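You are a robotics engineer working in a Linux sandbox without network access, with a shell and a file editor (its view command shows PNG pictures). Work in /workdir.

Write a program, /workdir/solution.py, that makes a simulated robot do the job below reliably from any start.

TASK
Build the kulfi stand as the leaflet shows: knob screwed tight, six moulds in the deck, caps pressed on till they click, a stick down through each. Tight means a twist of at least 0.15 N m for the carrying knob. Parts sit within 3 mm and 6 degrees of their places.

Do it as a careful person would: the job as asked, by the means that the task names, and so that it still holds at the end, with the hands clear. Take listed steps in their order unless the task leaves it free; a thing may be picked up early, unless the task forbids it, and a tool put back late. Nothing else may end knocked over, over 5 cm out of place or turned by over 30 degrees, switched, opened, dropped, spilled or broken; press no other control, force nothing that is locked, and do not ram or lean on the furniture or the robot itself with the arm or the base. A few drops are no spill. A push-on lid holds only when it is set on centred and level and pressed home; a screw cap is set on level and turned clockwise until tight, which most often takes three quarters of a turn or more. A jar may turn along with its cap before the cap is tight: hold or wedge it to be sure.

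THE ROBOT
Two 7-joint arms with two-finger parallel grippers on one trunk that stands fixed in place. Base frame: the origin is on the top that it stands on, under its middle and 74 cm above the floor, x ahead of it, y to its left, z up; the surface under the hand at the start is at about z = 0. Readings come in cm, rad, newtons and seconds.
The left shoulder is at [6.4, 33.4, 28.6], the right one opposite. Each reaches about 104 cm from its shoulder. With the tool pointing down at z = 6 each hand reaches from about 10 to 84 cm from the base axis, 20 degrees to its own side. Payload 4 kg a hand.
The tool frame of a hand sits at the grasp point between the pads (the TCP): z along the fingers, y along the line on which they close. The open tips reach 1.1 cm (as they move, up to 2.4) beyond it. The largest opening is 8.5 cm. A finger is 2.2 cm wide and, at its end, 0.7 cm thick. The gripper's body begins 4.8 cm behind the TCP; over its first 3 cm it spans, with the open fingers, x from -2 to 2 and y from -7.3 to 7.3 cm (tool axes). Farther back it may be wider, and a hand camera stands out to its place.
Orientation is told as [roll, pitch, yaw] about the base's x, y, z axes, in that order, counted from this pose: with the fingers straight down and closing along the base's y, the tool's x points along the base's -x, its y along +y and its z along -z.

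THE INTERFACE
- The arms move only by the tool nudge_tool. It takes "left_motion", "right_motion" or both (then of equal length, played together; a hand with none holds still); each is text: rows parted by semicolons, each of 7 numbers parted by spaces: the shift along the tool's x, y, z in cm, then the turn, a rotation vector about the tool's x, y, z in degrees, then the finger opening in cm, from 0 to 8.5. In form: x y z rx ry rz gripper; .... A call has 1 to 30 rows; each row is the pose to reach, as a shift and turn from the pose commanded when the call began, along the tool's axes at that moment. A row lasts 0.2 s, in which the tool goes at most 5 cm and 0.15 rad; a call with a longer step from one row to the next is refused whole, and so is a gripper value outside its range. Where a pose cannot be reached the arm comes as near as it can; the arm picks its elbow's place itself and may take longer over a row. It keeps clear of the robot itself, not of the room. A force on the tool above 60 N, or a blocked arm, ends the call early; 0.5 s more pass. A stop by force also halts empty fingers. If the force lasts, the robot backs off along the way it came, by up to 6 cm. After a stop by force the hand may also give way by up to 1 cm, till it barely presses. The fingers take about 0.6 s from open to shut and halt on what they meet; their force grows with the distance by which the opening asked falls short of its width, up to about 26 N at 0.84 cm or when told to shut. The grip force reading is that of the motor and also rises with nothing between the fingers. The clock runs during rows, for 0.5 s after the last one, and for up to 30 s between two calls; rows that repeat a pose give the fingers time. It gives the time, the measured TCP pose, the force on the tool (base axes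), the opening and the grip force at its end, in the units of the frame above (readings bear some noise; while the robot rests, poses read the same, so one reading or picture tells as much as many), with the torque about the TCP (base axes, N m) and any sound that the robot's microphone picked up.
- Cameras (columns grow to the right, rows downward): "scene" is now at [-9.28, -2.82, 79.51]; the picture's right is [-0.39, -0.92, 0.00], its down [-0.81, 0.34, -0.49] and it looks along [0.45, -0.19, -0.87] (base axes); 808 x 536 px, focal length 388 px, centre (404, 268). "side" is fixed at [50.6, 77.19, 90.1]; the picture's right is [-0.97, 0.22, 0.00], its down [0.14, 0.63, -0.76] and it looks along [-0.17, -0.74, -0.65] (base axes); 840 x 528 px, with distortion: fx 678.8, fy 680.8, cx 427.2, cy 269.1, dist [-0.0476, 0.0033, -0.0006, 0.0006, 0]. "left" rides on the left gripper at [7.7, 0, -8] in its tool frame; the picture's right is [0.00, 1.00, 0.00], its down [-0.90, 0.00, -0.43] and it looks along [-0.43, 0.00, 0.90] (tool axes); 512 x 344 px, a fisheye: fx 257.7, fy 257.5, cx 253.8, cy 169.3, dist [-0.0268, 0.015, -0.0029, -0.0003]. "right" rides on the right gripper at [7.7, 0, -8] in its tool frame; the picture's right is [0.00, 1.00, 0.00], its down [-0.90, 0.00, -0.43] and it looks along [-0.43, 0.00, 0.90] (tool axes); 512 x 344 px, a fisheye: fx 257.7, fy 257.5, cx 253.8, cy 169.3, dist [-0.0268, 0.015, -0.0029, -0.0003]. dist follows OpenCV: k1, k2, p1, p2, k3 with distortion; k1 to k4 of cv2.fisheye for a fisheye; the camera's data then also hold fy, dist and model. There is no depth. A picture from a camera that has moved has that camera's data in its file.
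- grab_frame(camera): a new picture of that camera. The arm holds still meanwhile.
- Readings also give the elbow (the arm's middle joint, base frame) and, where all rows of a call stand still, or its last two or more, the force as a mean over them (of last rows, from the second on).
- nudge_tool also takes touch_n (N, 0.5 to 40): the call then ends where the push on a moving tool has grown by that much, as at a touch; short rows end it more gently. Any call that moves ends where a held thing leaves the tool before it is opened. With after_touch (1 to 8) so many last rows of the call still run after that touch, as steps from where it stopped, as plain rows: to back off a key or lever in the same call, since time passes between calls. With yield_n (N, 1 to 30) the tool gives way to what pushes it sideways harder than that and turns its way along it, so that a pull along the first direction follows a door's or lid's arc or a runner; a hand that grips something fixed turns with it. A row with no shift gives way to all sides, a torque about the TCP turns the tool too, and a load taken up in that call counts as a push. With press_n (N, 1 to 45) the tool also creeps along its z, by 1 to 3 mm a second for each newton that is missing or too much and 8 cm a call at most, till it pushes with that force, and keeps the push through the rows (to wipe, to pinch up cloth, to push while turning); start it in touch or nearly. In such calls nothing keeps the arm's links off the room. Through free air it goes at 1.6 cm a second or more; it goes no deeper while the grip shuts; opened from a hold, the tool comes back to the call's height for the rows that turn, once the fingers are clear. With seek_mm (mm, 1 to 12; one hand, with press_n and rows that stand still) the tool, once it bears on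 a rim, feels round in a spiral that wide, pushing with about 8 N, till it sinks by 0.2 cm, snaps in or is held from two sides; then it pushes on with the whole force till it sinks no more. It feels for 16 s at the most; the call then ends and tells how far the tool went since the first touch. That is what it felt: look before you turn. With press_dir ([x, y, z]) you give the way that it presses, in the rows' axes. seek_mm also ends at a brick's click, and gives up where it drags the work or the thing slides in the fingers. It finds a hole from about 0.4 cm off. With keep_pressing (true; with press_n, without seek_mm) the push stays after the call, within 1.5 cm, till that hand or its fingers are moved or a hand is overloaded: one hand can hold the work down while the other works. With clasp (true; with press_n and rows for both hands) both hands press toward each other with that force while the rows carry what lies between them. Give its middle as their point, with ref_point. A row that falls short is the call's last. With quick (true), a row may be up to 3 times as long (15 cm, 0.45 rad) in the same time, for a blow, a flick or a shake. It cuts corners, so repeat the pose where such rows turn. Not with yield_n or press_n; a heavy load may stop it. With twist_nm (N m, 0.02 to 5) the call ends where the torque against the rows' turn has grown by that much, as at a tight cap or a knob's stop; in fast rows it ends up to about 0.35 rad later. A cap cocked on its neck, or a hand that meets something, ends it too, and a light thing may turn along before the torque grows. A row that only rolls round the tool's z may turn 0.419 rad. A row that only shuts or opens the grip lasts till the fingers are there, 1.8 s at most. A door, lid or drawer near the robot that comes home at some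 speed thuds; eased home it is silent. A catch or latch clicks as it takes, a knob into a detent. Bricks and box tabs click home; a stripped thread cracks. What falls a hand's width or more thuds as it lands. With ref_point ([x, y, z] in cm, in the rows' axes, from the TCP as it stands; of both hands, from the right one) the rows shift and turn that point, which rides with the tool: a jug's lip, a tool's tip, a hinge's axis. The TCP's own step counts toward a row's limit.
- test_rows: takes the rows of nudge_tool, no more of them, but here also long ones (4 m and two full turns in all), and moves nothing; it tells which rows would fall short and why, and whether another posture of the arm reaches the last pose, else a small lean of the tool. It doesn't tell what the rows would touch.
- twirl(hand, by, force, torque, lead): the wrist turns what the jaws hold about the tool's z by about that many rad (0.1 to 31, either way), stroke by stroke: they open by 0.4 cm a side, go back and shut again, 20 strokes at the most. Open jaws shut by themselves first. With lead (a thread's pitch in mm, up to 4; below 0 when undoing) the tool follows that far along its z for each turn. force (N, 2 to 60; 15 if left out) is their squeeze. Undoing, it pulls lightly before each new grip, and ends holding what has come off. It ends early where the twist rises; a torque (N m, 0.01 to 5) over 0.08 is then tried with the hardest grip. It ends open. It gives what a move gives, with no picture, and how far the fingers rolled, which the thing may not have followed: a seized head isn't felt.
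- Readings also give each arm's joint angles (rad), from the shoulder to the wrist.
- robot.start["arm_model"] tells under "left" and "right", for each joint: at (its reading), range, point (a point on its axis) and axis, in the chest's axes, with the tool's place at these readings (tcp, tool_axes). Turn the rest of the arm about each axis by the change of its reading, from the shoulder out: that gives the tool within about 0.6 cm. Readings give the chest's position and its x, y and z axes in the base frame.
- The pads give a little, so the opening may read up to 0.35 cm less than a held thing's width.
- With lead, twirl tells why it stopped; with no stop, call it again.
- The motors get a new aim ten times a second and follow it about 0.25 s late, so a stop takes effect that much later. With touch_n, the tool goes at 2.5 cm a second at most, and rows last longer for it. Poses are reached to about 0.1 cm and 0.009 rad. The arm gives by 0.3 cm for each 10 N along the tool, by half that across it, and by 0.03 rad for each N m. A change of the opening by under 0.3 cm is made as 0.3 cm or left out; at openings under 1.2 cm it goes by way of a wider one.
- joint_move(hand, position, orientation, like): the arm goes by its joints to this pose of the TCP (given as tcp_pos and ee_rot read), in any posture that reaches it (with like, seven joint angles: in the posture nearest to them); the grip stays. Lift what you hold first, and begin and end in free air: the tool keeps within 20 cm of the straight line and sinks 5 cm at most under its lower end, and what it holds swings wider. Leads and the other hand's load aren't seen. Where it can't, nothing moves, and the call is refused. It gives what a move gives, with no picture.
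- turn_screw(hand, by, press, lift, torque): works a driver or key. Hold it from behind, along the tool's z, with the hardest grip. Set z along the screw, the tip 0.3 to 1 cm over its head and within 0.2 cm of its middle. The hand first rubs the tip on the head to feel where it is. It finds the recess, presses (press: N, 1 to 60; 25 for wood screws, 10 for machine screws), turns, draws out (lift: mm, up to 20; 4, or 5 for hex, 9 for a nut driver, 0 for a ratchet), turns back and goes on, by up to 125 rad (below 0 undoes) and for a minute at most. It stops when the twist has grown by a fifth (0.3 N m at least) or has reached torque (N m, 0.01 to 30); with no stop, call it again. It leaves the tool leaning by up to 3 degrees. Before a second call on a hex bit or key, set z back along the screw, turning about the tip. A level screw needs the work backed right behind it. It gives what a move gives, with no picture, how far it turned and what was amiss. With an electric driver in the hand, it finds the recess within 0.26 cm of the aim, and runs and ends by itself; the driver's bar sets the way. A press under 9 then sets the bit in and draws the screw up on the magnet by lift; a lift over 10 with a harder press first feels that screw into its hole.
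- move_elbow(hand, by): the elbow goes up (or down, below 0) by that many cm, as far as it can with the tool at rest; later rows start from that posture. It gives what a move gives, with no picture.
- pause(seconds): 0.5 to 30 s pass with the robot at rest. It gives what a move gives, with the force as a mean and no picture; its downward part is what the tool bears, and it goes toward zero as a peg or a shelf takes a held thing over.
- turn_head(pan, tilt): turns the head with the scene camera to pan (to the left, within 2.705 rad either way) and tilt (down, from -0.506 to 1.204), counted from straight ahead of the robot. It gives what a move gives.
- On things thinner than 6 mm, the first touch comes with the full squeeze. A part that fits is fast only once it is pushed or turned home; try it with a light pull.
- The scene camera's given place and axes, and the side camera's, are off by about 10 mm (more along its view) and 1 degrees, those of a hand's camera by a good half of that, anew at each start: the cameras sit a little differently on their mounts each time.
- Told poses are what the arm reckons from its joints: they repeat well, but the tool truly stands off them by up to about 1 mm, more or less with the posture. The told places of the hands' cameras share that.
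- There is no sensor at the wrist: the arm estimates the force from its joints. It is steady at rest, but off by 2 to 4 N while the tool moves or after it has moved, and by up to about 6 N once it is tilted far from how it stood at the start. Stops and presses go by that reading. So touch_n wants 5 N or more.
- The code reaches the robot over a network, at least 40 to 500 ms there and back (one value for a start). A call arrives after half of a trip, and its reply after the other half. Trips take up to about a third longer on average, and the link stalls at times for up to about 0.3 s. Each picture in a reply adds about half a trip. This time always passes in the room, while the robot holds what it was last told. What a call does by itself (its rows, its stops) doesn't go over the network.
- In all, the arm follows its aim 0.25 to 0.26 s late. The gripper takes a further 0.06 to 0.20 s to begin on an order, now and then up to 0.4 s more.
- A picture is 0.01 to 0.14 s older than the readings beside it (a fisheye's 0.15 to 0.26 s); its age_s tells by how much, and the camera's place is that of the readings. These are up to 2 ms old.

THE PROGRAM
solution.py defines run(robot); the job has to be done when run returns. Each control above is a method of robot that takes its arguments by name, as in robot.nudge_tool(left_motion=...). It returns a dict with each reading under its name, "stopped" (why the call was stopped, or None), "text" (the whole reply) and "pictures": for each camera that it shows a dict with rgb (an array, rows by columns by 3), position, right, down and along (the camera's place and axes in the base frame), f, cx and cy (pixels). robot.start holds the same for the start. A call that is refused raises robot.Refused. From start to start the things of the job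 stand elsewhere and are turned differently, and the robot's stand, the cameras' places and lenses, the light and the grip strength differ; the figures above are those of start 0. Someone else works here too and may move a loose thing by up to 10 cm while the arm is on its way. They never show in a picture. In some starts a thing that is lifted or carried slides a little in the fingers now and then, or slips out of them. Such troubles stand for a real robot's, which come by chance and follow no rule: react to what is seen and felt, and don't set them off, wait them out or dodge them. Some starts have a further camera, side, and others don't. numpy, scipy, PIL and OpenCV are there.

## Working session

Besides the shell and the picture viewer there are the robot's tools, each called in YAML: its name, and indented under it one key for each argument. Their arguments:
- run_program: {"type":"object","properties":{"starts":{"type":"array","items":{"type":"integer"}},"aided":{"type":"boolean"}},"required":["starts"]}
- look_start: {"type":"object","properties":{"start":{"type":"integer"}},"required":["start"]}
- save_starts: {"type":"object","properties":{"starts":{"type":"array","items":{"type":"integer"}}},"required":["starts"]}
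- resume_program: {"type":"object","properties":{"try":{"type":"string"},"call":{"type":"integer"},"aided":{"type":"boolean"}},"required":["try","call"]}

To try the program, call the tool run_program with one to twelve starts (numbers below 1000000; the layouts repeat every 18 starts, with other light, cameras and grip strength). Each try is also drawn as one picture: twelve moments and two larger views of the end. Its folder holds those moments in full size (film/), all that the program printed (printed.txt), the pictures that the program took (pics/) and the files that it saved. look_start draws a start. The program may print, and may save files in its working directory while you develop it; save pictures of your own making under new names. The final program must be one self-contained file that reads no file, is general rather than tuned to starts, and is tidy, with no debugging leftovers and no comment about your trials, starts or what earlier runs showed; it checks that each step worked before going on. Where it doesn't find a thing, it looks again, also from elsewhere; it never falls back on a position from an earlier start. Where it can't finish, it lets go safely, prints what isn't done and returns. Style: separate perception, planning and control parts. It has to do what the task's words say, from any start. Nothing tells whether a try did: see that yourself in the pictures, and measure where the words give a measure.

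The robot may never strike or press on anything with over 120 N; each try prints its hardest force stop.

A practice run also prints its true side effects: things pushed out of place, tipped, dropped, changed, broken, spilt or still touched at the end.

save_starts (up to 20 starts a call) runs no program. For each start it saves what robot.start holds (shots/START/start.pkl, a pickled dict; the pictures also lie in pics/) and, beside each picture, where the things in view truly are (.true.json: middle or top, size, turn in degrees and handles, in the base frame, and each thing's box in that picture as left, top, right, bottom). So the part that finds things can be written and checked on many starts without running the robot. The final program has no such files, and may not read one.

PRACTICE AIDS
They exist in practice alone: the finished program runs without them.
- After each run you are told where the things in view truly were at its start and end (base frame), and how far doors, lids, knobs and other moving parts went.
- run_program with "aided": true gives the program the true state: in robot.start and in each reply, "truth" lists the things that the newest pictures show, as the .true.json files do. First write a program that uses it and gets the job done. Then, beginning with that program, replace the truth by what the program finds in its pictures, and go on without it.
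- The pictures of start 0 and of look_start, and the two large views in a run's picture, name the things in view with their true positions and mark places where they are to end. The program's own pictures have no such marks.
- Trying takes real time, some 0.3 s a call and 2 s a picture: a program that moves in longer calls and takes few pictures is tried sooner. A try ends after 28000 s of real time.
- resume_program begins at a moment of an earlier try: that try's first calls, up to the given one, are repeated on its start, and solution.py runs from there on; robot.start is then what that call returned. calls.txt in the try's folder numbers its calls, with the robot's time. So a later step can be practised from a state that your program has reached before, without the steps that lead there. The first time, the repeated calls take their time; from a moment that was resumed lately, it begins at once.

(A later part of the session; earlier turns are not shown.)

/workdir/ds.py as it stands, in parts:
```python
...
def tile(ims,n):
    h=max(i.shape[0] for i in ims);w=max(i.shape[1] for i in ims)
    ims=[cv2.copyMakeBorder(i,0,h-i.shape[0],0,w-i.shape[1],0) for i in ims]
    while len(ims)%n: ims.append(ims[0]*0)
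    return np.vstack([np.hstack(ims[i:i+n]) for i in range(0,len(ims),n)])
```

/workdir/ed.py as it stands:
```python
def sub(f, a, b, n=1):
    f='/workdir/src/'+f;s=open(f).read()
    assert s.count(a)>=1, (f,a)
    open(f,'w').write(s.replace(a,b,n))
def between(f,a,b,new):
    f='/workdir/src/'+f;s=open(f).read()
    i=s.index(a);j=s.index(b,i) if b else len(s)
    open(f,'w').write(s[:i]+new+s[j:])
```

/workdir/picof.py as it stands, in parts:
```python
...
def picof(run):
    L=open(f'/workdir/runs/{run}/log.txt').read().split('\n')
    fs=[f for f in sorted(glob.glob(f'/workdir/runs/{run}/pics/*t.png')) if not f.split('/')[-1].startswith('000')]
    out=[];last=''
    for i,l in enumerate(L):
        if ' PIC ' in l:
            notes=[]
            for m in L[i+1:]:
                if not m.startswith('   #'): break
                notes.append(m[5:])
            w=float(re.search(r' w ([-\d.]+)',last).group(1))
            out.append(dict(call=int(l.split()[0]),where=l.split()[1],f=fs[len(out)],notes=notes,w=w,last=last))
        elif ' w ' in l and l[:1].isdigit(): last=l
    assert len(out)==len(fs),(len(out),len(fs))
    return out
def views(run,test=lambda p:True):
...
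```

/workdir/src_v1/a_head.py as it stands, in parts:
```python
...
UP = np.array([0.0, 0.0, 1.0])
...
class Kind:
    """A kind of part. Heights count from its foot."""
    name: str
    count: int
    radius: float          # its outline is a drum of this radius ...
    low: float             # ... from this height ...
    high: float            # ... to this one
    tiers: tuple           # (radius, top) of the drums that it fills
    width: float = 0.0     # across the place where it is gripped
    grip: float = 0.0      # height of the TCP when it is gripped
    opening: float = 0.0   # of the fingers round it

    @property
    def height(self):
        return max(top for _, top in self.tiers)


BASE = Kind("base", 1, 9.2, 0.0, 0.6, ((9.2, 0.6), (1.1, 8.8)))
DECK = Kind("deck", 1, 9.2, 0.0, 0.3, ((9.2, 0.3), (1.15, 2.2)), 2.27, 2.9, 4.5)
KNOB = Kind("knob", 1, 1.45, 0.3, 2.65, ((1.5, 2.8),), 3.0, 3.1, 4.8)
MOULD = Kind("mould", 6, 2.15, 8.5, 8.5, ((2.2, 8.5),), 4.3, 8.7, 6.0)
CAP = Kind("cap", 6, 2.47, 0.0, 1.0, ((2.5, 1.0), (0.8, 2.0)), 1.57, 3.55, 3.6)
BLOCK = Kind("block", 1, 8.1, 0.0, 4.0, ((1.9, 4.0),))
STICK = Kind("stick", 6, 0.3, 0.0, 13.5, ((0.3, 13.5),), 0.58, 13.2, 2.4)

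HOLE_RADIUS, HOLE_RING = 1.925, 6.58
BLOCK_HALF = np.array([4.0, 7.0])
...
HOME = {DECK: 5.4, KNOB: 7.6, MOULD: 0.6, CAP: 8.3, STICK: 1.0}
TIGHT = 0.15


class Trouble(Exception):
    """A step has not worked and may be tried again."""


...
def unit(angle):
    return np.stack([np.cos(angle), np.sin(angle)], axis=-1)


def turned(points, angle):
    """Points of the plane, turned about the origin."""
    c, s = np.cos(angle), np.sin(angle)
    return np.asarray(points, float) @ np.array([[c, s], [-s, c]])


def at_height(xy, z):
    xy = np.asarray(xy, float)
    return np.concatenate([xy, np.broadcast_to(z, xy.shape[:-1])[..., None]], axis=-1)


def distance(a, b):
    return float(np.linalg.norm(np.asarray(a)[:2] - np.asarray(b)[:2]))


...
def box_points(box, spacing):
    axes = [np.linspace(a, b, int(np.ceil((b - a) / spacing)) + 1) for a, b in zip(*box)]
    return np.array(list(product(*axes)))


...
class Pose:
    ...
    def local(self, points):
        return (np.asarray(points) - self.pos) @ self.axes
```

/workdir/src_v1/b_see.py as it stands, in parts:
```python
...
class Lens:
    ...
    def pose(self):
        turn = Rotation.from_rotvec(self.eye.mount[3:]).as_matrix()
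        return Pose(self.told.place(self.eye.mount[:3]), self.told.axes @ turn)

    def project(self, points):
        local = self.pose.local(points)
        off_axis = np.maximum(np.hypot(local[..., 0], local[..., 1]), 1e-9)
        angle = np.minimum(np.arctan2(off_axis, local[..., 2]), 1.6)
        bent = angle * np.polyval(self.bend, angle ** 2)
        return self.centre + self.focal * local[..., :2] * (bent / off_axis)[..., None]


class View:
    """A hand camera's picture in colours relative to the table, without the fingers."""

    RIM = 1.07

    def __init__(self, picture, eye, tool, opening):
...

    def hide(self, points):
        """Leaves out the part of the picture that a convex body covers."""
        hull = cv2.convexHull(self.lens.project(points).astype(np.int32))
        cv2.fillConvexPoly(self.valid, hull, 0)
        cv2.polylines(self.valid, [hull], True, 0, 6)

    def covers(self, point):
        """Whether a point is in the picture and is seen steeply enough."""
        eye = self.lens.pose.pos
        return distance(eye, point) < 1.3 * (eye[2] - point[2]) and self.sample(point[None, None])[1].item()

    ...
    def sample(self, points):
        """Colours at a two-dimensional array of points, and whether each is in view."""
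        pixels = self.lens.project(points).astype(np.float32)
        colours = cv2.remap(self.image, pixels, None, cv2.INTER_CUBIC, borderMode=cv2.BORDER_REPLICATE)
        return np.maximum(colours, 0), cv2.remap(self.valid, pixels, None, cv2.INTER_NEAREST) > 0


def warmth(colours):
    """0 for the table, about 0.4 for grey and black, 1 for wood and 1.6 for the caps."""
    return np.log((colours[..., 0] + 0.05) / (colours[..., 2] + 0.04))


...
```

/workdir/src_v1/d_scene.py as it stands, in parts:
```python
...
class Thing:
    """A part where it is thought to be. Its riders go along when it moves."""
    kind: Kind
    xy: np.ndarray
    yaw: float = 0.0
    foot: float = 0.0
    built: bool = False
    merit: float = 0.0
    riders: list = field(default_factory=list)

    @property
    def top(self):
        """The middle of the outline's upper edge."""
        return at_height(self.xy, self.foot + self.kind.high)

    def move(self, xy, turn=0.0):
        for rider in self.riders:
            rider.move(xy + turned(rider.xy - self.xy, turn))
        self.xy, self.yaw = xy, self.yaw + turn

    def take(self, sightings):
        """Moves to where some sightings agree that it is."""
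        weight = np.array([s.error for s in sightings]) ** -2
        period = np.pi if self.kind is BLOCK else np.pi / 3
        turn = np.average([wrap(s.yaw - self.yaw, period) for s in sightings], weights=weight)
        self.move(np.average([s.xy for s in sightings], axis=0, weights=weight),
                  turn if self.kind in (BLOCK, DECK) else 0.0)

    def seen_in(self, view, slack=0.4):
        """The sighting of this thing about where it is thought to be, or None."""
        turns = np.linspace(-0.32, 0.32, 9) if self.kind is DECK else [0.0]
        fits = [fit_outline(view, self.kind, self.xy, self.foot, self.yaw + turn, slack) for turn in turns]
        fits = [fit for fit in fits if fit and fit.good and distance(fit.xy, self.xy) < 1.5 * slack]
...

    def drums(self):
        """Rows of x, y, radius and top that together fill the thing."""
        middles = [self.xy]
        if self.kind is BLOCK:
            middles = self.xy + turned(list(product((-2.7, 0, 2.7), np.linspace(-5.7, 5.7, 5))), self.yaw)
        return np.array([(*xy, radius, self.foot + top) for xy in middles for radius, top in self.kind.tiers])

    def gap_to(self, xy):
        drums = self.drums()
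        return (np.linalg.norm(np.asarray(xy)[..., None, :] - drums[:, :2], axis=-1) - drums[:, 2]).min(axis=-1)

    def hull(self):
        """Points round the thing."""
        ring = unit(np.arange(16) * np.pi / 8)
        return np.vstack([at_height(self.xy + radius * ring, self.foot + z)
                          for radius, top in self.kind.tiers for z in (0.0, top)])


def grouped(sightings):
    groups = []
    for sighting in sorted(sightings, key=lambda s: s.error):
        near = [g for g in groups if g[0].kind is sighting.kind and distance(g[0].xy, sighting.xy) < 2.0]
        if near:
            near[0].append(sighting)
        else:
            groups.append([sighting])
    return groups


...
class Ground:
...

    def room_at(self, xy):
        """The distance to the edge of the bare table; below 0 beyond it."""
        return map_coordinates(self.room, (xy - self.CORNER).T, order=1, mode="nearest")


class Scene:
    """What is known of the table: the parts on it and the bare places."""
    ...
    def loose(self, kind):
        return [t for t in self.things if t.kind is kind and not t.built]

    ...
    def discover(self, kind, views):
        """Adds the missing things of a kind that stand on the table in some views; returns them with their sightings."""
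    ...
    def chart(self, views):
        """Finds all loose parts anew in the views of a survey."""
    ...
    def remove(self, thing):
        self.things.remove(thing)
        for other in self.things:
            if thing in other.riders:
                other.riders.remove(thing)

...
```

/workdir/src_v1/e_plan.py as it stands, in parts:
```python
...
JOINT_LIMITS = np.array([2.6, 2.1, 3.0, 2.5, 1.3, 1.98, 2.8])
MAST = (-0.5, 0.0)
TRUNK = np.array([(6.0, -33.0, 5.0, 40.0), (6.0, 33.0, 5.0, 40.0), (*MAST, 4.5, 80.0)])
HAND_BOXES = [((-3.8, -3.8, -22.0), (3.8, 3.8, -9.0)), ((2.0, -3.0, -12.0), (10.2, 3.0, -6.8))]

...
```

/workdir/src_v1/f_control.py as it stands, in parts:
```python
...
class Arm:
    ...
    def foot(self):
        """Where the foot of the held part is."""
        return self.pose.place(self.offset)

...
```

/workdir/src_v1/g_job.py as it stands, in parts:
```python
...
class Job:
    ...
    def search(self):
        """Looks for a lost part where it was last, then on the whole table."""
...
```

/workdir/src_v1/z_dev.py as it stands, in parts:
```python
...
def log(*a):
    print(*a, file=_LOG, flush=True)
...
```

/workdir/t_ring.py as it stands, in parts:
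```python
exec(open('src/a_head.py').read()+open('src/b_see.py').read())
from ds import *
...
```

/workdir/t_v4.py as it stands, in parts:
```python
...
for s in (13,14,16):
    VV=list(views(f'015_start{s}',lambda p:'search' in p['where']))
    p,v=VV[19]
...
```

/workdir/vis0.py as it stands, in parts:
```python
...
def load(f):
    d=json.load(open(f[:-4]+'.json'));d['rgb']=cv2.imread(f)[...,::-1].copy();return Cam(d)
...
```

View /workdir/v/a.png

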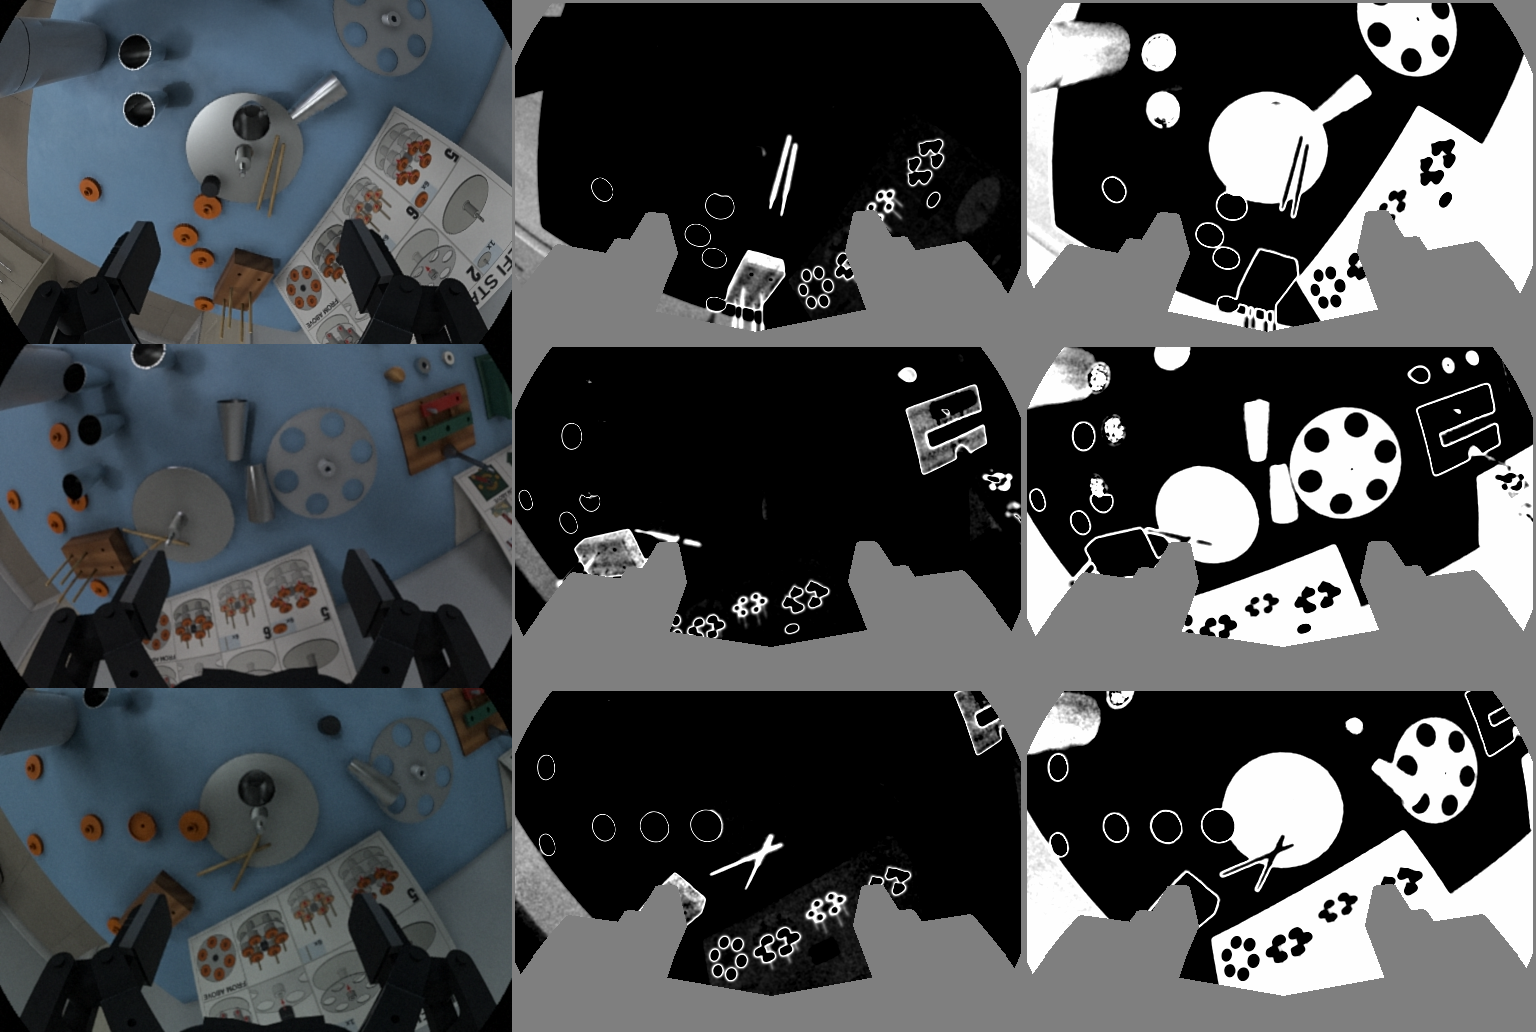

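```bash
cd /workdir && cat > p1.py <<'E'
from ed import *
sub('a_head.py','''    opening: float = 0.0   # of the fingers round it

    @property
    def height(self):
        return max(top for _, top in self.tiers)
''','''    opening: float = 0.0   # of the fingers round it
    taper: float = 0.0     # by which the radius of the first drum shrinks toward the foot

    @property
    def height(self):
        return max(top for _, top in self.tiers)

    @property
    def length(self):
        """Of the first drum."""
        return self.tiers[0][1]

    def radius_at(self, height):
        return self.tiers[0][0] - self.taper * (1 - height / self.length)
''')
sub('a_head.py','4.3, 8.7, 6.0)','4.3, 8.7, 6.0, taper=0.93)')
sub('a_head.py','''def turned(points''','''def normed(vectors):
    return vectors / (np.linalg.norm(vectors, axis=-1, keepdims=True) + 1e-12)


def turned(points''')
sub('b_see.py','''    def hide(self, points):
        """Leaves out the part of the picture that a convex body covers."""
        hull = cv2.convexHull(self.lens.project(points).astype(np.int32))
        cv2.fillConvexPoly(self.valid, hull, 0)
        cv2.polylines(self.valid, [hull], True, 0, 6)
''','''    def hide(self, points):
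        self.lens.blank(self.valid, points)
''')
sub('b_see.py','''        return self.centre + self.focal * local[..., :2] * (bent / off_axis)[..., None]
''','''        return self.centre + self.focal * local[..., :2] * (bent / off_axis)[..., None]

    def blank(self, image, points, margin=6):
        """Sets the part of an image to 0 that a convex body covers."""
        hull = cv2.convexHull(self.project(points).astype(np.int32))
        cv2.fillConvexPoly(image, hull, 0)
        cv2.polylines(image, [hull], True, 0, margin)
''')
open('src/c_stray.py','w').write('''

def ramp(values, low, high):
    """-1 at low and beyond, 1 at high and beyond."""
    return np.clip(2 * (values - low) / (high - low) - 1, -1, 1)


def likeness(kind, colours):
    """From -1 to 1: how well colours suit a stick, a cap or a lying mould."""
    warm, red = warmth(colours), np.log((colours[..., 0] + 0.05) / (colours[..., 1] + 0.05))
    if kind is MOULD:
        return np.minimum(ramp(warm, 0.1, 0.28), ramp(warm, 0.8, 0.6))
    if kind is CAP:
        return np.minimum(ramp(warm, 0.7, 1.1), ramp(red, 0.45, 0.65))
    return np.minimum(ramp(warm, 0.42, 0.66), ramp(maximum_filter(red, 3), 0.7, 0.55))


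class Trail:
    """Where some views show the colour of a kind, leaving out what known things account for."""

    FOUND = 0.45

    def __init__(self, kind, views, known):
        self.kind, self.views, self.maps = kind, views, []
        lookalikes = {STICK: (STICK, BLOCK), CAP: (CAP, BLOCK), MOULD: Scene.SOUGHT}[kind]
        for view in views:
            seen = view.valid.copy()
            for thing in known:
                if thing.kind in lookalikes:
                    view.lens.blank(seen, thing.hull(), 3)
            self.maps.append(likeness(kind, view.image) * seen)

    def votes(self, k, points):
        columns, rows = np.moveaxis(self.views[k].lens.project(points).round().astype(int), -1, 0)
        height, width = self.maps[k].shape
        return self.maps[k][rows.clip(0, height - 1), columns.clip(0, width - 1)]

    def cloud(self, spots):
        """The points over some spots that have the colour in most of the views that show them."""
        points = np.vstack([at_height(spots, z) for z in np.arange(0.3, 13.0, 0.4)])
        pro, contra = np.zeros(len(points)), np.zeros(len(points))
        for k in range(len(self.views)):
            votes = self.votes(k, points)
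            pro, contra = pro + np.maximum(votes, 0), contra + np.maximum(-votes, 0)
            points, pro, contra = (values[contra < pro + 1.5] for values in (points, pro, contra))
        return points[pro - 2 * contra > 1.5]

    def silhouettes(self, eye, middles, axes):
        """For many poses: points of the outline seen from the eye, their normals, and the length that each stands for."""
        kind, axes = self.kind, axes[:, None]
        sight = normed(middles - eye)[:, None]
        side = normed(np.cross(axes, sight) + 1e-9)
        ahead, facing = np.cross(sight, side), (axes * sight).sum(axis=2, keepdims=True)
        bulge = np.cross(side, axes) * -np.sign(facing)
        heights = (np.arange(0.5, 1.5 * kind.length) / np.ceil(1.5 * kind.length - 0.5) * kind.length)[:, None]
        points, normals, lengths = [], [], []
        for sign, end in ((-1, 0.0), (1, kind.length)):
            points.append((heights - kind.length / 2) * axes + sign * kind.radius_at(heights) * side)
            normals.append(sign * side + 0 * heights)
            lengths.append(np.sqrt(1.0001 - facing ** 2) * kind.length / len(heights) + 0 * heights)
            count = int(4 * kind.radius_at(end))
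            across, out = unit(np.arange(0.5, count) * np.pi / count).T[..., None]
            points.append(sign * kind.length / 2 * axes + kind.radius_at(end) * (across * side + sign * out * bulge))
            tangent = across * abs(facing) * side + sign * out * ahead
            normals.append(normed(tangent))
            lengths.append(np.linalg.norm(tangent, axis=2, keepdims=True) * kind.radius_at(end) * np.pi / count)
        return middles[:, None] + np.hstack(points), np.hstack(normals), np.hstack(lengths)[..., 0]

    def score(self, middles, axes):
        """For many poses: near 1 where the colour fills the outline and ends at it."""
        total, shown = np.zeros(len(middles)), np.zeros(len(middles))
        for k, view in enumerate(self.views):
            points, normals, lengths = self.silhouettes(view.lens.pose.pos, middles, axes)
            lengths /= lengths.sum(axis=1, keepdims=True)
            for reach in (0.2, 0.6):
                inside = self.votes(k, points - min(reach, self.kind.radius) * normals)
                outside = self.votes(k, points + reach * normals)
                total += (lengths * (inside - 0.5 * outside)).sum(axis=1)
                shown += (lengths * (inside != 0)).sum(axis=1)
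        return total / 1.5 / (0.7 * shown + 0.3 * 2 * len(self.views))

    def follow(self, spots):
        """The pose over some spots that suits the views best, as its score, middle and axis; or None."""
        cloud, kind, random = self.cloud(spots), self.kind, np.random.default_rng(0)
        if len(cloud) < 8:
            return None
        pairs = cloud[random.integers(len(cloud), size=(2, 60000))]
        spans = np.linalg.norm(pairs[0] - pairs[1], axis=1) / max(kind.length, 2 * kind.radius)
        pairs = pairs[:, np.argsort(np.maximum(abs(spans - 0.65), 0.35), kind="stable")[:1500]]
        middles, axes = pairs.mean(axis=0), normed(pairs[0] - pairs[1] + 1e-6)
        if kind is CAP:
            axes = normed(UP + 0.4 * random.normal(size=axes.shape))
        for spread in np.geomspace(0.6, 0.03, 24):
            best = np.argsort(-self.score(middles, axes))[:max(int(60 * spread), 8)]
            parents = np.resize(best, 240)
            noise = spread * random.normal(size=(240, 7)) * (np.arange(240) >= len(best))[:, None]
            middles = middles[parents] + noise[:, :3] + 0.25 * kind.length * noise[:, 3:4] * axes[parents]
            axes = normed(axes[parents] + 2.5 * noise[:, 4:] / max(kind.length, 2 * kind.radius))
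            axes[-16:] *= -1
        scores = self.score(middles, axes)
        best = scores.argmax()
        return scores[best], middles[best], axes[best]

    def cap_axis(self, middle, axis):
        """Tells the two faces of a cap apart by the dark hole, which on one face is in the top of the boss."""
        up = axis * np.sign(axis[2])
        holes = np.array([[middle + (CAP.height - CAP.length / 2) * up, middle - 0.3 * up]])
        samples = [view.sample(holes) for view in self.views]
        light = sum(np.log(colours[0, :, 0] + 0.05) for colours, valid in samples if valid.all()) + np.zeros(2)
        return up if light[0] <= light[1] else -up
''')
sub('d_scene.py','''    riders: list = field(default_factory=list)

    @property
    def top(self):
        """The middle of the outline's upper edge."""
        return at_height(self.xy, self.foot + self.kind.high)
''','''    riders: list = field(default_factory=list)
    axis: np.ndarray = field(default_factory=UP.copy)
    astray: bool = False

    def point(self, height):
        """The point of its axis at a height over its foot."""
        return at_height(self.xy, self.foot) + np.multiply.outer(height, self.axis)

    @property
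    def top(self):
        """The middle of the outline's upper edge."""
        return self.point(self.kind.high)

    @property
    def middle(self):
        return self.point(self.kind.length / 2)
''')
between('d_scene.py','''    def drums(self):''','''    def gap_to''','''    def drums(self):
        """Rows of x, y, radius and top of upright drums that together fill the thing."""
        if self.axis[2] < 0.99:
            heights = np.linspace(0, self.kind.height, int(self.kind.height) + 1)
            radii = self.kind.radius_at(heights)
            x, y, z = self.point(heights).T
            return np.column_stack([x, y, np.maximum(radii, 0.6), z + radii * np.hypot(*self.axis[:2])])
        middles = [self.xy]
        if self.kind is BLOCK:
            middles = self.xy + turned(list(product((-2.7, 0, 2.7), np.linspace(-5.7, 5.7, 5))), self.yaw)
        return np.array([(*xy, radius, self.foot + top) for xy in middles for radius, top in self.kind.tiers])

''')
between('d_scene.py','''    def hull(self):''','''

def grouped''','''    def hull(self):
        """Points round the thing."""
        if self.kind is BLOCK:
            corners = self.xy + turned(BLOCK_HALF * list(product((-1, 1), repeat=2)), self.yaw)
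            return np.vstack([at_height(corners, z) for z in (0.0, BLOCK.height)])
        ring = unit(np.arange(16) * np.pi / 8) @ np.linalg.svd([self.axis])[2][1:]
        drums = [(self.kind.radius_at(z), z) for z in np.linspace(0, self.kind.length, int(self.kind.length / 2) + 2)]
        return np.vstack([self.point(z) + radius * ring for radius, z in drums + list(self.kind.tiers[1:])])
''')
E
python p1.py && cat > t_stray.py <<'E'
from picof import *
from lib import *
import sys,time,pickle
for s in map(int,sys.argv[1:]):
    run=f'015_start{s}';L=open(f'runs/{run}/log.txt').read().split('\n')
    VV=list(views(run,lambda p:'search' in p['where'] or 'survey' in p['where']))
    sv=[v for p,v in VV if 'survey' in p['where']];VV=[(p,v) for p,v in VV if 'search' in p['where']]
    sc=Scene();sc.calibrate=lambda *a:0;sc.chart(sv)
    ims=[];picked=None
    for i,l in enumerate(L):
        if '# transfer' in l: picked=np.array(eval(re.search(r'\[.*?\]',l).group()))
        if 'DROP' in l:
            kind={k.name:k for k in (CAP,STICK,MOULD,KNOB)}[l.split()[2]];xy=np.array(eval(re.search(r'\[.*?\]',l).group()))[:2]
            n=int(L[i+1].split()[0]);V=[v for p,v in VV if p['call']>n][:3]
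            last=[p for p,v in VV if p['call']>n][2]['last']
            near=min(sc.loose(kind),key=lambda t:distance(t.xy,picked));sc.remove(near)
            if kind is KNOB: sc.discover(kind,V);continue
            if kind is MOULD and sc.discover(kind,V): print(s,'mould upright',sc.things[-1].xy);continue
            t=time.time();T=Trail(kind,V,sc.things);g=np.arange(-22,22,.4);spots=(xy+np.dstack(np.meshgrid(g,g))).reshape(-1,2)
            spots=spots[sc.ground.room_at(spots)>0];r=T.follow(spots)
            if r is None: print(s,kind.name,'NONE');continue
            score,m,a=r
            if kind is CAP: a=T.cap_axis(m,a)
            f=m-a*kind.length/2;th=Thing(kind,f[:2],foot=f[2],axis=a,astray=True)
            if score>.4: sc.things.append(th)
            tr=[(distance(eval(c),m),c,z,y,tt) for nm,c,z,y,tt in re.findall(r'(\w+) (\[[^\]]*\]) z(\[[^\]]*\]) y(\S+) t(\d+)',last.split('ALL')[-1]) if nm==kind.name]
            print(s,kind.name,'%.2f'%score,m.round(1),'dir %.0f tilt %.0f'%(np.degrees(np.arctan2(a[1],a[0])),np.degrees(np.arccos(a[2]))),'%.1fs'%(time.time()-t),'| T',*(min(tr)[1:] if tr and min(tr)[0]<3 else ''))
            v=V[1];im=(np.clip(v.image*[110,140,170],0,255)).astype(np.uint8)[...,::-1].copy();c=v.lens.project(m).astype(int)
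            im=cv2.resize(cv2.getRectSubPix(im,(120,120),tuple(map(float,c))),None,fx=1.75,fy=1.75,interpolation=cv2.INTER_CUBIC)
            for q in v.lens.project(T.silhouettes(v.lens.pose.pos,m[None],a[None])[0][0]): cv2.circle(im,tuple(((q-c+60)*1.75).astype(int).tolist()),1,(0,255,0),-1)
            cv2.putText(im,'%d %.2f %d'%(s,score,np.degrees(np.arccos(a[2]))),(2,14),0,.5,(255,255,255));ims.append(im)
    pickle.dump(ims,open(f'v/s{s}.pk','wb'))
E
(python t_stray.py 13 14 15 > v/o1 2>&1 & python t_stray.py 16 17 > v/o2 2>&1; wait; cat v/o1 v/o2); python -c "
import pickle;from ds import *
cv2.imwrite('v/a.png',tile(sum([pickle.load(open(f'v/s{s}.pk','rb')) for s in range(13,18)],[]),8))"
```

```text
13 cap 0.98 [ 36.4 -49.7   0.4] dir 71 tilt 161 0.4s | T
13 stick 0.93 [ 44.6 -40.3   1. ] dir 109 tilt 91 0.7s | T [44.6, -40.3] [0.5, 1.3] -162.0 90
13 mould 0.67 [ 43.4 -25.7   1.2] dir 68 tilt 82 0.5s | T [43.2, -25.8] [-1.4, 4.9] 136.0 84
13 cap 0.96 [ 35.  -57.8   0.4] dir -52 tilt 154 0.5s | T
13 stick 0.88 [ 42.7 -39.7   0.8] dir 104 tilt 91 0.5s | T [42.7, -39.7] [0.6, 1.2] -166.0 90
13 mould 0.60 [ 52.8 -45.8   8.4] dir 102 tilt 63 0.5s | T
13 cap 0.97 [ 27.8 -52.4   0.3] dir 92 tilt 158 0.4s | T
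13 cap 0.94 [ 41.3 -48.8   0.6] dir 12 tilt 158 0.6s | T [41.3, -48.9] [-0.1, 2.8] 152.0 7
14 cap 0.97 [ 47.2 -54.2   0.2] dir 115 tilt 163 0.3s | T
14 stick 0.92 [ 43.3 -32.2   0.9] dir 100 tilt 91 0.4s | T [43.3, -32.5] [0.5, 1.3] 10.0 90
14 mould 0.59 [ 56.  -21.4   3.5] dir 89 tilt 77 0.8s | T
14 cap 0.99 [ 49.3 -41.    2.5] dir -85 tilt 147 0.4s | T
14 stick 0.87 [ 41.7 -31.1   1.1] dir -125 tilt 96 0.6s | T [41.6, -31.2] [0.3, 2.3] 145.0 84
14 mould 0.82 [ 42.1 -11.    1.7] dir -16 tilt 78 0.5s | T [41.9, -11.0] [-1.7, 5.2] -103.0 83
14 cap 0.85 [ 25.  -70.1   1. ] dir 93 tilt 174 0.2s | T
14 cap 0.95 [ 41.  -35.2   1.4] dir -28 tilt 168 0.2s | T
15 cap 0.96 [ 35.2 -30.1   0.4] dir 51 tilt 161 0.3s | T
15 stick 0.88 [ 41.  -20.3   0.8] dir 97 tilt 91 0.4s | T [41.0, -20.4] [0.5, 1.3] -173.0 90
15 mould 0.55 [  8.5 -34.2   3.7] dir 96 tilt 170 0.4s | T
15 cap 1.00 [ 39.4 -22.5   1.2] dir 145 tilt 9 0.3s | T
15 stick 0.90 [ 43.6 -23.8   1. ] dir 93 tilt 91 0.4s | T [43.6, -23.8] [0.5, 1.3] -177.0 90
15 mould 0.65 [ 57.  -13.5   1. ] dir 87 tilt 85 0.4s | T
15 cap 0.99 [ 53.  -19.5   1.5] dir 161 tilt 167 0.3s | T
16 cap 0.99 [ 37.2 -23.6   0.8] dir 78 tilt 151 0.5s | T [37.1, -23.7] [0.0, 2.8] 154.0 9
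16 stick 0.93 [ 45.  -21.9   0.9] dir 82 tilt 90 0.7s | T [45.0, -22.0] [0.5, 1.3] 172.0 90
16 mould 0.64 [ 56.  -14.    1.3] dir 90 tilt 75 0.5s | T
16 cap 0.98 [ 32.2 -30.6   1.4] dir -39 tilt 161 0.4s | T
16 stick 0.82 [ 45.8 -17.6   1.3] dir 116 tilt 90 0.5s | T [45.9, -17.7] [1.1, 1.8] -154.0 90
16 mould 0.61 [ 56.3 -23.1   0.6] dir 87 tilt 83 0.5s | T
16 cap 0.51 [ 47.2 -39.1  11.9] dir 85 tilt 90 0.4s | T
16 cap 0.96 [ 32.8 -49.3   0.3] dir 69 tilt 153 0.6s | T
17 cap 0.87 [38.2 -4.4  2. ] dir 29 tilt 152 0.2s | T
17 stick 0.96 [47.3 -2.6  0.9] dir -97 tilt 90 0.5s | T [47.3, -2.7] [0.6, 1.2] -8.0 90
17 mould 0.58 [54.4  0.8  6.8] dir -73 tilt 109 0.5s | T
17 cap 0.86 [ 51.2 -16.4   0.6] dir 95 tilt 150 0.3s | T
17 stick 0.89 [36.8  0.5  1.1] dir -39 tilt 86 0.4s | T [36.7, 0.5] [0.5, 1.3] 50.0 90
17 mould 0.56 [54.8 10.9  5.6] dir -20 tilt 148 0.4s | T
17 cap 0.91 [26.2  2.6  0.4] dir 25 tilt 149 0.5s | T
17 cap 0.94 [31.7 -8.7  1.6] dir 10 tilt 152 0.5s | T
```

View /workdir/v/a.png

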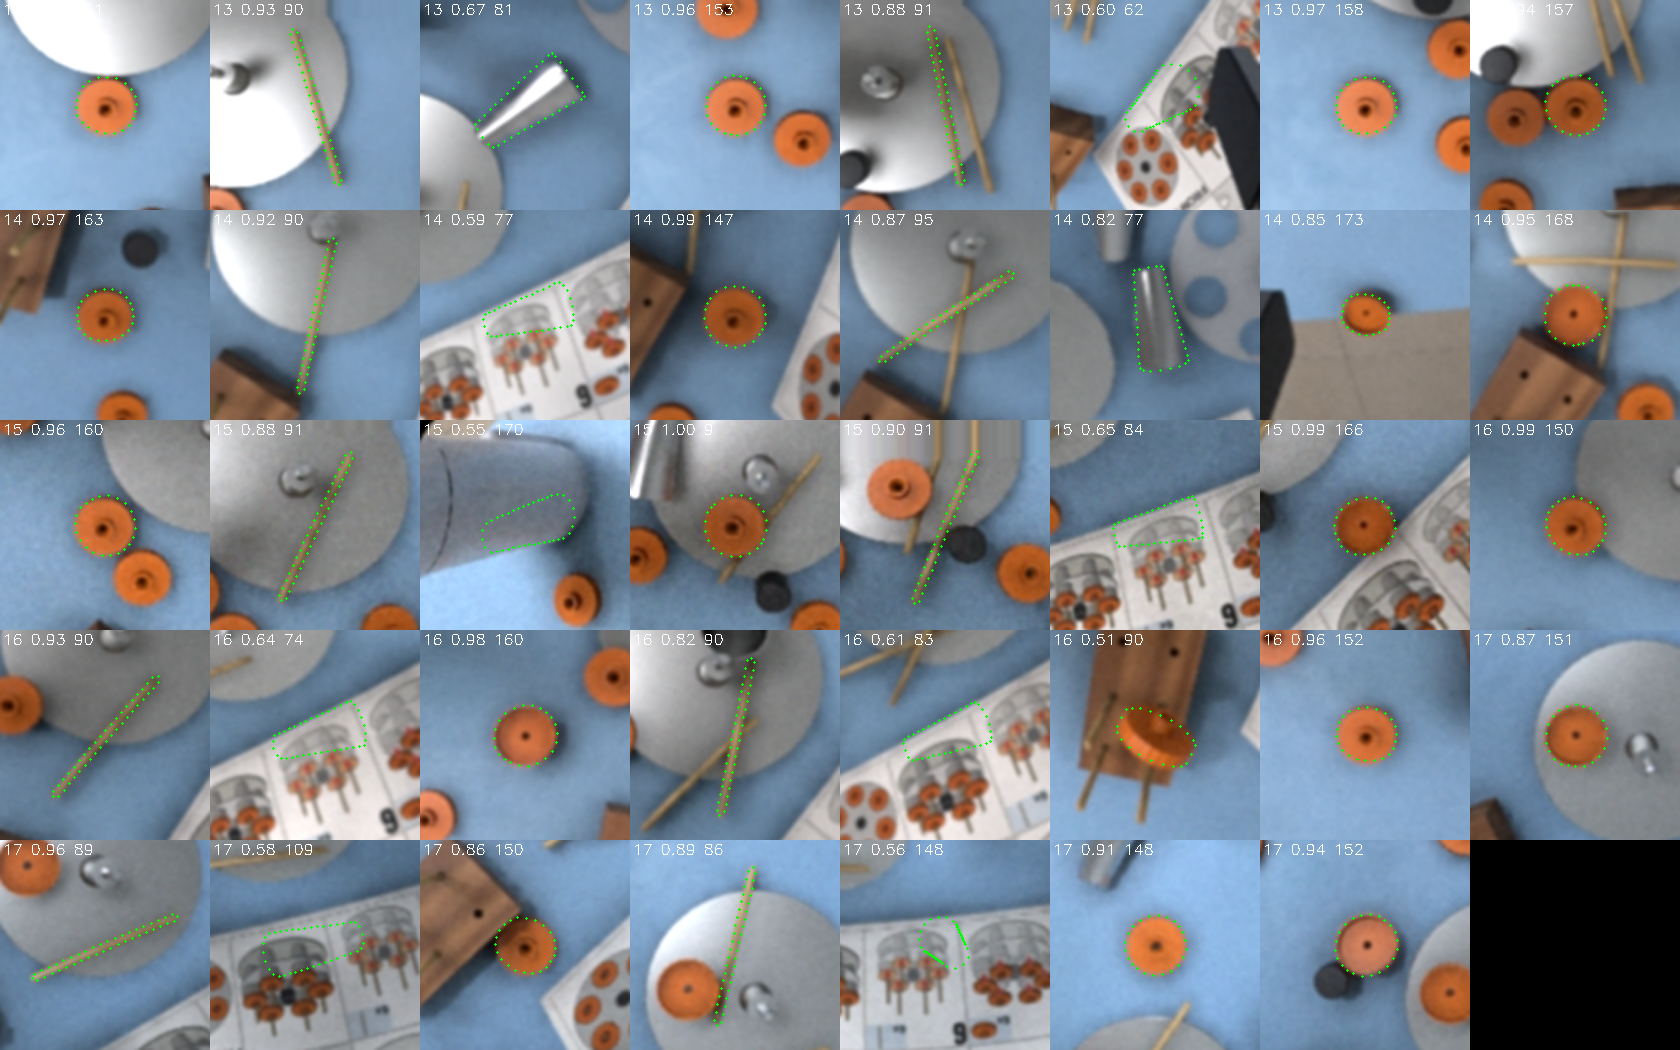

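```bash
cd /workdir && cat > p2.py <<'E'
from ed import *
between('c_stray.py','class Trail:','    def silhouettes','''class Trail:
    """Where some views show the colour of a kind, leaving out what known things account for."""

    def __init__(self, kind, views, known, ground):
        self.kind, self.lenses = kind, [view.lens for view in views]
        self.colour, self.specks = [], []
        lookalikes = {STICK: (STICK, BLOCK), CAP: (CAP, BLOCK), MOULD: (BASE, DECK, KNOB, MOULD)}[kind]
        for view in views:
            seen = view.valid.copy()
            for thing in known:
                if thing.kind in lookalikes:
                    view.lens.blank(seen, thing.hull(), 3)
            if kind is MOULD:
                seen &= ground.bare_in(view)
            self.colour.append(likeness(kind, view.image) * seen)
            red = view.image[..., 0] + 0.02
            self.specks.append(1 - red / cv2.morphologyEx(red, cv2.MORPH_CLOSE, np.ones((11, 11), np.uint8)))

    def read(self, maps, k, points):
        columns, rows = np.moveaxis(self.lenses[k].project(points).round().astype(int), -1, 0)
        height, width = maps[k].shape
        return maps[k][rows.clip(0, height - 1), columns.clip(0, width - 1)]

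    def cloud(self, spots):
        """The points over some spots that have the colour in most of the views that show them."""
        points = np.vstack([at_height(spots, z) for z in np.arange(0.3, 13.0, 0.4)])
        pro, contra = np.zeros(len(points)), np.zeros(len(points))
        for k in range(len(self.lenses)):
            votes = self.read(self.colour, k, points)
            pro, contra = pro + np.maximum(votes, 0), contra + np.maximum(-votes, 0)
            possible = contra < pro + 1.5
            points, pro, contra = points[possible], pro[possible], contra[possible]
        return points[pro - 2 * contra > 1.5]

''')
between('c_stray.py','    def score(self','    def follow','''    def score(self, middles, axes):
        """For many poses: near 1 where the colour fills the outline and ends at it.

        The faces of a cap are told apart by its dark hole, which on one face is up in the boss.
        """
        total, shown = np.zeros(len(middles)), np.zeros(len(middles))
        for k, lens in enumerate(self.lenses):
            eye = lens.pose.pos
            points, normals, lengths = self.silhouettes(eye, middles, axes)
            shares = lengths / lengths.sum(axis=1, keepdims=True) / 2
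            for reach in (0.2, 0.6):
                inside = self.read(self.colour, k, points - min(reach, self.kind.radius) * normals)
                outside = self.read(self.colour, k, points + reach * normals)
                total += (shares * (2 * inside - outside) / 3).sum(axis=1)
                shown += (shares * (inside != 0)).sum(axis=1)
            if self.kind is CAP:
                boss_seen = ((eye - middles) * axes).sum(axis=1, keepdims=True) > 0
                total += 0.4 * self.read(self.specks, k, middles + np.where(boss_seen, 1.4, 0.35) * axes)
                total -= 0.05 * np.hypot(axes[:, 0], axes[:, 1])
        return total / (0.7 * shown + 0.3 * len(self.lenses))

''')
between('c_stray.py','''
    def cap_axis''',None,'')
sub('c_stray.py','axes = normed(UP + 0.4 * random.normal(size=axes.shape))','axes = normed(random.normal(size=axes.shape) * [1, 1, 6])')
sub('d_scene.py','''    def room_at(self, xy):''','''    def bare_in(self, view):
        """The part of a picture in which nothing but table and parts should show."""
        mask = np.zeros_like(view.valid)
        for ring in cv2.findContours((self.room > 1.0).astype(np.uint8), cv2.RETR_EXTERNAL, cv2.CHAIN_APPROX_NONE)[0]:
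            edge = at_height(self.CORNER + ring[:, 0, ::-1], 0.0)
            cv2.fillPoly(mask, [view.lens.project(edge).astype(np.int32)], 1)
        for x, y, radius, _ in TRUNK:
            view.lens.blank(mask, box_points(((x - radius, y - radius, 0), (x + radius, y + radius, 22)), 5.0))
        return mask

    def room_at(self, xy):''')
sub('e_plan.py','''MAST = (-0.5, 0.0)
TRUNK = np.array([(6.0, -33.0, 5.0, 40.0), (6.0, 33.0, 5.0, 40.0), (*MAST, 4.5, 80.0)])
''','')
sub('a_head.py','''TIGHT = 0.15
''','''TIGHT = 0.15

# The robot's pedestals and mast as upright drums: x, y, radius, top.
MAST = (-0.5, 0.0)
TRUNK = np.array([(6.0, -33.0, 5.0, 40.0), (6.0, 33.0, 5.0, 40.0), (*MAST, 4.5, 80.0)])
''')
E
python p2.py; sed -i 's/T=Trail(kind,V,sc.things)/T=Trail(kind,V,sc.things,sc.ground)/; /cap_axis/d; s/            print(s,kind.name,.%.2f/            if kind is not STICK: print(s,kind.name,'"'"'%.2f/' t_stray.py
(python t_stray.py 13 14 15 > v/o1 2>&1 & python t_stray.py 16 17 > v/o2 2>&1; wait; cat v/o1 v/o2)
```

```text
13 cap 1.26 [ 36.4 -49.7   0.3] dir -159 tilt 2 0.7s | T
13 mould 0.66 [ 43.4 -25.7   1.2] dir 68 tilt 83 0.8s | T [43.2, -25.8] [-1.4, 4.9] 136.0 84
13 cap 1.23 [ 35.  -57.9   0.1] dir -136 tilt 4 0.4s | T
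13 mould 0.50 [ 35.5 -31.1   6.6] dir 65 tilt 179 0.9s | T
13 cap 1.24 [ 27.8 -52.4   0.1] dir -167 tilt 2 0.7s | T
13 cap 1.24 [ 41.2 -48.8   0.5] dir -86 tilt 6 0.5s | T [41.3, -48.9] [-0.1, 2.8] 152.0 7
14 cap 1.19 [ 47.2 -54.3   0.1] dir 169 tilt 9 0.4s | T
14 mould 0.66 [31.9 -9.9  1.3] dir 156 tilt 87 0.6s | T [31.9, -10.0] [-1.4, 5.0] -118.0 83
14 cap 1.24 [ 49.3 -41.1   2.4] dir 172 tilt 2 0.5s | T
14 mould 0.82 [ 42.  -11.    1.8] dir -17 tilt 76 0.5s | T [41.9, -11.0] [-1.7, 5.2] -103.0 83
14 cap 1.06 [ 25.  -70.1   1. ] dir 77 tilt 172 0.3s | T
14 cap 1.15 [ 41.  -35.2   1.4] dir 145 tilt 174 0.3s | T
15 cap 1.24 [ 35.2 -30.1   0.1] dir 168 tilt 1 0.2s | T
15 mould 0.66 [ 30.3 -21.6   2.3] dir -60 tilt 78 0.3s | T [30.2, -21.6] [-0.8, 5.5] -149.0 84
15 cap 1.29 [ 39.4 -22.6   1.1] dir -164 tilt 9 0.2s | T
15 mould 0.64 [32.6 -2.4  1.4] dir 137 tilt 85 0.3s | T [32.7, -2.5] [-1.7, 5.3] -137.0 83
15 cap 1.26 [ 53.1 -19.5   1.4] dir -121 tilt 165 0.2s | T
16 cap 1.24 [ 37.2 -23.6   0.6] dir -135 tilt 9 0.7s | T [37.1, -23.7] [0.0, 2.8] 154.0 9
16 mould 0.52 [59.6  0.1  9. ] dir -12 tilt 29 0.6s | T
16 cap 1.19 [ 32.2 -30.6   1.5] dir -40 tilt 162 0.5s | T
16 mould 0.57 [44.2  2.3  4.8] dir 8 tilt 28 0.7s | T [45.1, 3.3] [-1.8, 5.8] 107.0 80
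16 cap 0.57 [ 47.6 -38.   12. ] dir 46 tilt 78 0.5s | T
16 cap 1.21 [ 32.8 -49.3   0.2] dir -134 tilt 1 0.6s | T
17 cap 1.09 [38.2 -4.4  2.1] dir 56 tilt 160 0.3s | T
17 mould 0.43 [18.4 -2.2  6.3] dir 61 tilt 12 0.5s | T
17 cap 1.09 [ 51.2 -16.4   0.3] dir -85 tilt 2 0.5s | T
17 mould 0.54 [38.3 15.2  1.1] dir 8 tilt 85 0.7s | T [38.0, 15.2] [-1.3, 4.9] -109.0 83
17 cap 1.12 [26.2  2.7  0.2] dir -159 tilt 6 0.7s | T
17 cap 1.18 [31.7 -8.7  1.5] dir 16 tilt 156 0.3s | T
```

```bash
cd /workdir && grep -h "fit_cap>insert>lower\|fit_cap>.*press\|fit_cap>let_go>release" runs/013_start5/log.txt | head -9 | cut -c1-210; grep -h "fit_stick>insert>lower" runs/013_start5/log.txt | head -2 | cut -c1-250;  grep -h "fit_mould>insert>lower" runs/013_start9/log.txt | head -8 | cut -c1-130; grep -n "fit_knob>insert" runs/013_start9/log.txt | cut -c1-150 | head -20
```

```text
285 552s work>fit_cap>insert>lower r [46.28, -40.12, 12.11] F [1.0, -2.0, 0.0] Mz 0.02 w 1.48 q3 0.4 q7 -1.0 e66 {'touch_n': 6.0} STOP stopped in row 7 (right hand): the force on the tool changed by as much as 
286 554s work>fit_cap>press r [46.24, -40.19, 11.89] F [-6.0, -0.0, 25.0] Mz -0.08 w 1.48 q3 0.4 q7 -0.9 e66 {'press_n': 24}  heard: snap  T mould [46.1, -40.2] z0.6 y-114.0 t1
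287 555s work>fit_cap>press r [46.23, -40.18, 11.9] F [-1.0, -1.0, 8.0] Mz -0.10 w 1.48 q3 0.4 q7 -0.9 e66    T mould [46.1, -40.2] z0.6 y-114.0 t1
288 556s work>fit_cap>press r [46.23, -40.17, 11.91] F [1.0, -1.0, 1.0] Mz -0.10 w 1.48 q3 0.4 q7 -0.9 e66    T mould [46.1, -40.1] z0.6 y-114.0 t1
289 557s work>fit_cap>let_go>release>grip r [46.23, -40.17, 11.91] F [1.0, -1.0, 0.0] Mz -0.10 w 3.6 q3 0.4 q7 -0.9 e66    T mould [46.1, -40.2] z0.6 y-114.0 t0
305 581s work>fit_cap>insert>lower r [41.9, -35.13, 12.05] F [1.0, -0.0, 1.0] Mz 0.06 w 1.6 q3 0.1 q7 -0.3 e67 {'touch_n': 6.0} STOP stopped in row 7 (right hand): the force on the tool changed by as much as wa
306 583s work>fit_cap>press r [41.9, -35.15, 11.89] F [-3.0, -1.0, 23.0] Mz -0.04 w 1.6 q3 0.1 q7 -0.3 e67 {'press_n': 24}  heard: snap  T mould [41.8, -35.2] z0.6 y-41.0 t1
307 585s work>fit_cap>press r [41.88, -35.15, 11.89] F [1.0, -1.0, 7.0] Mz -0.01 w 1.6 q3 0.1 q7 -0.3 e67    T mould [41.8, -35.2] z0.6 y-41.0 t0
308 586s work>fit_cap>press r [41.85, -35.1, 11.9] F [2.0, -1.0, 3.0] Mz -0.01 w 1.6 q3 0.1 q7 -0.3 e67    T mould [41.8, -35.1] z0.6 y-41.0 t0
437 776s work>fit_stick>insert>lower r [46.28, -40.18, 14.29] F [0.0, -1.0, 2.0] Mz -0.03 w 0.6 q3 -0.0 q7 0.4 e67 {'touch_n': 6.0} STOP stopped in row 28 (right hand): the force on the tool changed by as much as was asked; the commanded  T mould [46
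453 806s work>fit_stick>insert>lower r [41.74, -35.13, 14.19] F [2.0, -2.0, 1.0] Mz -0.01 w 0.55 q3 0.2 q7 -0.7 e68 {'touch_n': 6.0} STOP stopped in row 28 (right hand): the force on the tool changed by as much as was asked; the commanded  T mould [4
170 348s work>fit_mould>insert>lower r [44.55, -12.75, 14.33] F [-3.0, -1.0, 1.0] Mz -0.11 w 4.29 q3 0.2 q7 -0.5 e66 {'touch_n': 6
173 351s work>fit_mould>insert>lower r [45.08, -12.72, 14.31] F [-2.0, -2.0, 0.0] Mz 0.09 w 4.29 q3 0.2 q7 -0.5 e65 {'touch_n': 6.
176 357s work>fit_mould>insert>lower r [44.18, -13.03, 10.79] F [-3.0, -5.0, -0.0] Mz -0.12 w 4.29 q3 0.2 q7 -0.5 e65 {'touch_n': 
177 359s work>fit_mould>insert>lower r [44.22, -13.1, 9.25] F [-1.0, -2.0, 1.0] Mz 0.08 w 4.29 q3 0.2 q7 -0.5 e64 {'touch_n': 8.0}
194 383s work>fit_mould>insert>lower r [45.63, -6.78, 9.3] F [-1.0, -1.0, 1.0] Mz 0.02 w 4.32 q3 -0.0 q7 0.2 e62 {'touch_n': 6.0} 
211 406s work>fit_mould>insert>lower r [40.95, -2.29, 9.28] F [-4.0, -2.0, 2.0] Mz 0.01 w 4.32 q3 -0.3 q7 1.0 e62 {'touch_n': 6.0}
228 432s work>fit_mould>insert>lower r [34.32, -4.19, 9.33] F [-3.0, -2.0, 1.0] Mz 0.04 w 4.32 q3 0.2 q7 -0.9 e65 {'touch_n': 6.0}
245 457s work>fit_mould>insert>lower r [33.08, -10.73, 9.32] F [-0.0, -1.0, 2.0] Mz 0.06 w 4.29 q3 -0.0 q7 0.2 e67 {'touch_n': 6.0
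107:88 171s work>fit_knob>insert>sight>look_from>travel>follow r [44.23, -10.75, 14.61] F [-3.0, -3.0, -0.0] Mz -0.15 w 2.99 q3 -0.6 q7 2.0 e64    T  
108:89 work>fit_knob>insert>sight>look_from>look PIC right
112:90 172s work>fit_knob>insert>sight>travel>follow r [39.65, -9.12, 14.63] F [-1.0, -1.0, -0.0] Mz -0.16 w 2.99 q3 -0.6 q7 1.9 e65    T  base [39.5,
113:91 174s work>fit_knob>insert>go>follow r [39.38, -9.16, 12.62] F [-2.0, -2.0, 2.0] Mz -0.08 w 2.99 q3 -0.6 q7 1.8 e65    T  base [39.5, -9.2] z0.0
114:92 174s work>fit_knob>insert>centre r [39.42, -9.03, 12.58] F [-2.0, -2.0, 0.0] Mz -0.12 w 2.99 q3 -0.6 q7 1.8 e65    T  base [39.5, -9.2] z0.0 y-
115:93 176s work>fit_knob>insert>lower r [39.46, -8.93, 11.93] F [-3.0, -0.0, 3.0] Mz 0.03 w 2.99 q3 -0.6 q7 1.8 e64 {'touch_n': 6.0} STOP stopped in 
116:94 177s work>fit_knob>insert>rise r [39.43, -9.05, 12.62] F [-2.0, 0.0, -3.0] Mz -0.12 w 2.99 q3 -0.6 q7 1.8 e65    T  base [39.5, -9.2] z0.0 y-86
117:95 178s work>fit_knob>insert>go>follow r [39.53, -9.03, 12.59] F [-2.0, 0.0, -2.0] Mz -0.01 w 2.99 q3 -0.6 q7 1.8 e65    T  base [39.5, -9.2] z0.0
118:96 179s work>fit_knob>insert>lower r [39.52, -8.99, 11.94] F [-3.0, -2.0, 1.0] Mz 0.05 w 2.99 q3 -0.6 q7 1.8 e64 {'touch_n': 6.0} STOP stopped in 
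119:97 180s work>fit_knob>insert>rise r [39.52, -9.07, 12.64] F [-2.0, -1.0, -1.0] Mz -0.10 w 2.99 q3 -0.6 q7 1.8 e65    T  base [39.5, -9.2] z0.0 y-8
120:98 181s work>fit_knob>insert>go>follow r [39.34, -9.02, 12.64] F [-1.0, -2.0, -1.0] Mz -0.11 w 2.99 q3 -0.6 q7 1.8 e65    T  base [39.5, -9.2] z0.
121:99 182s work>fit_knob>insert>centre r [39.33, -9.11, 12.62] F [-2.0, -2.0, -1.0] Mz -0.08 w 2.99 q3 -0.6 q7 1.8 e65    T  base [39.5, -9.2] z0.0 y
122:100 184s work>fit_knob>insert>lower r [39.38, -9.14, 11.48] F [1.0, -1.0, 1.0] Mz -0.04 w 2.96 q3 -0.6 q7 1.8 e64 {'touch_n': 6.0} STOP stopped in
```

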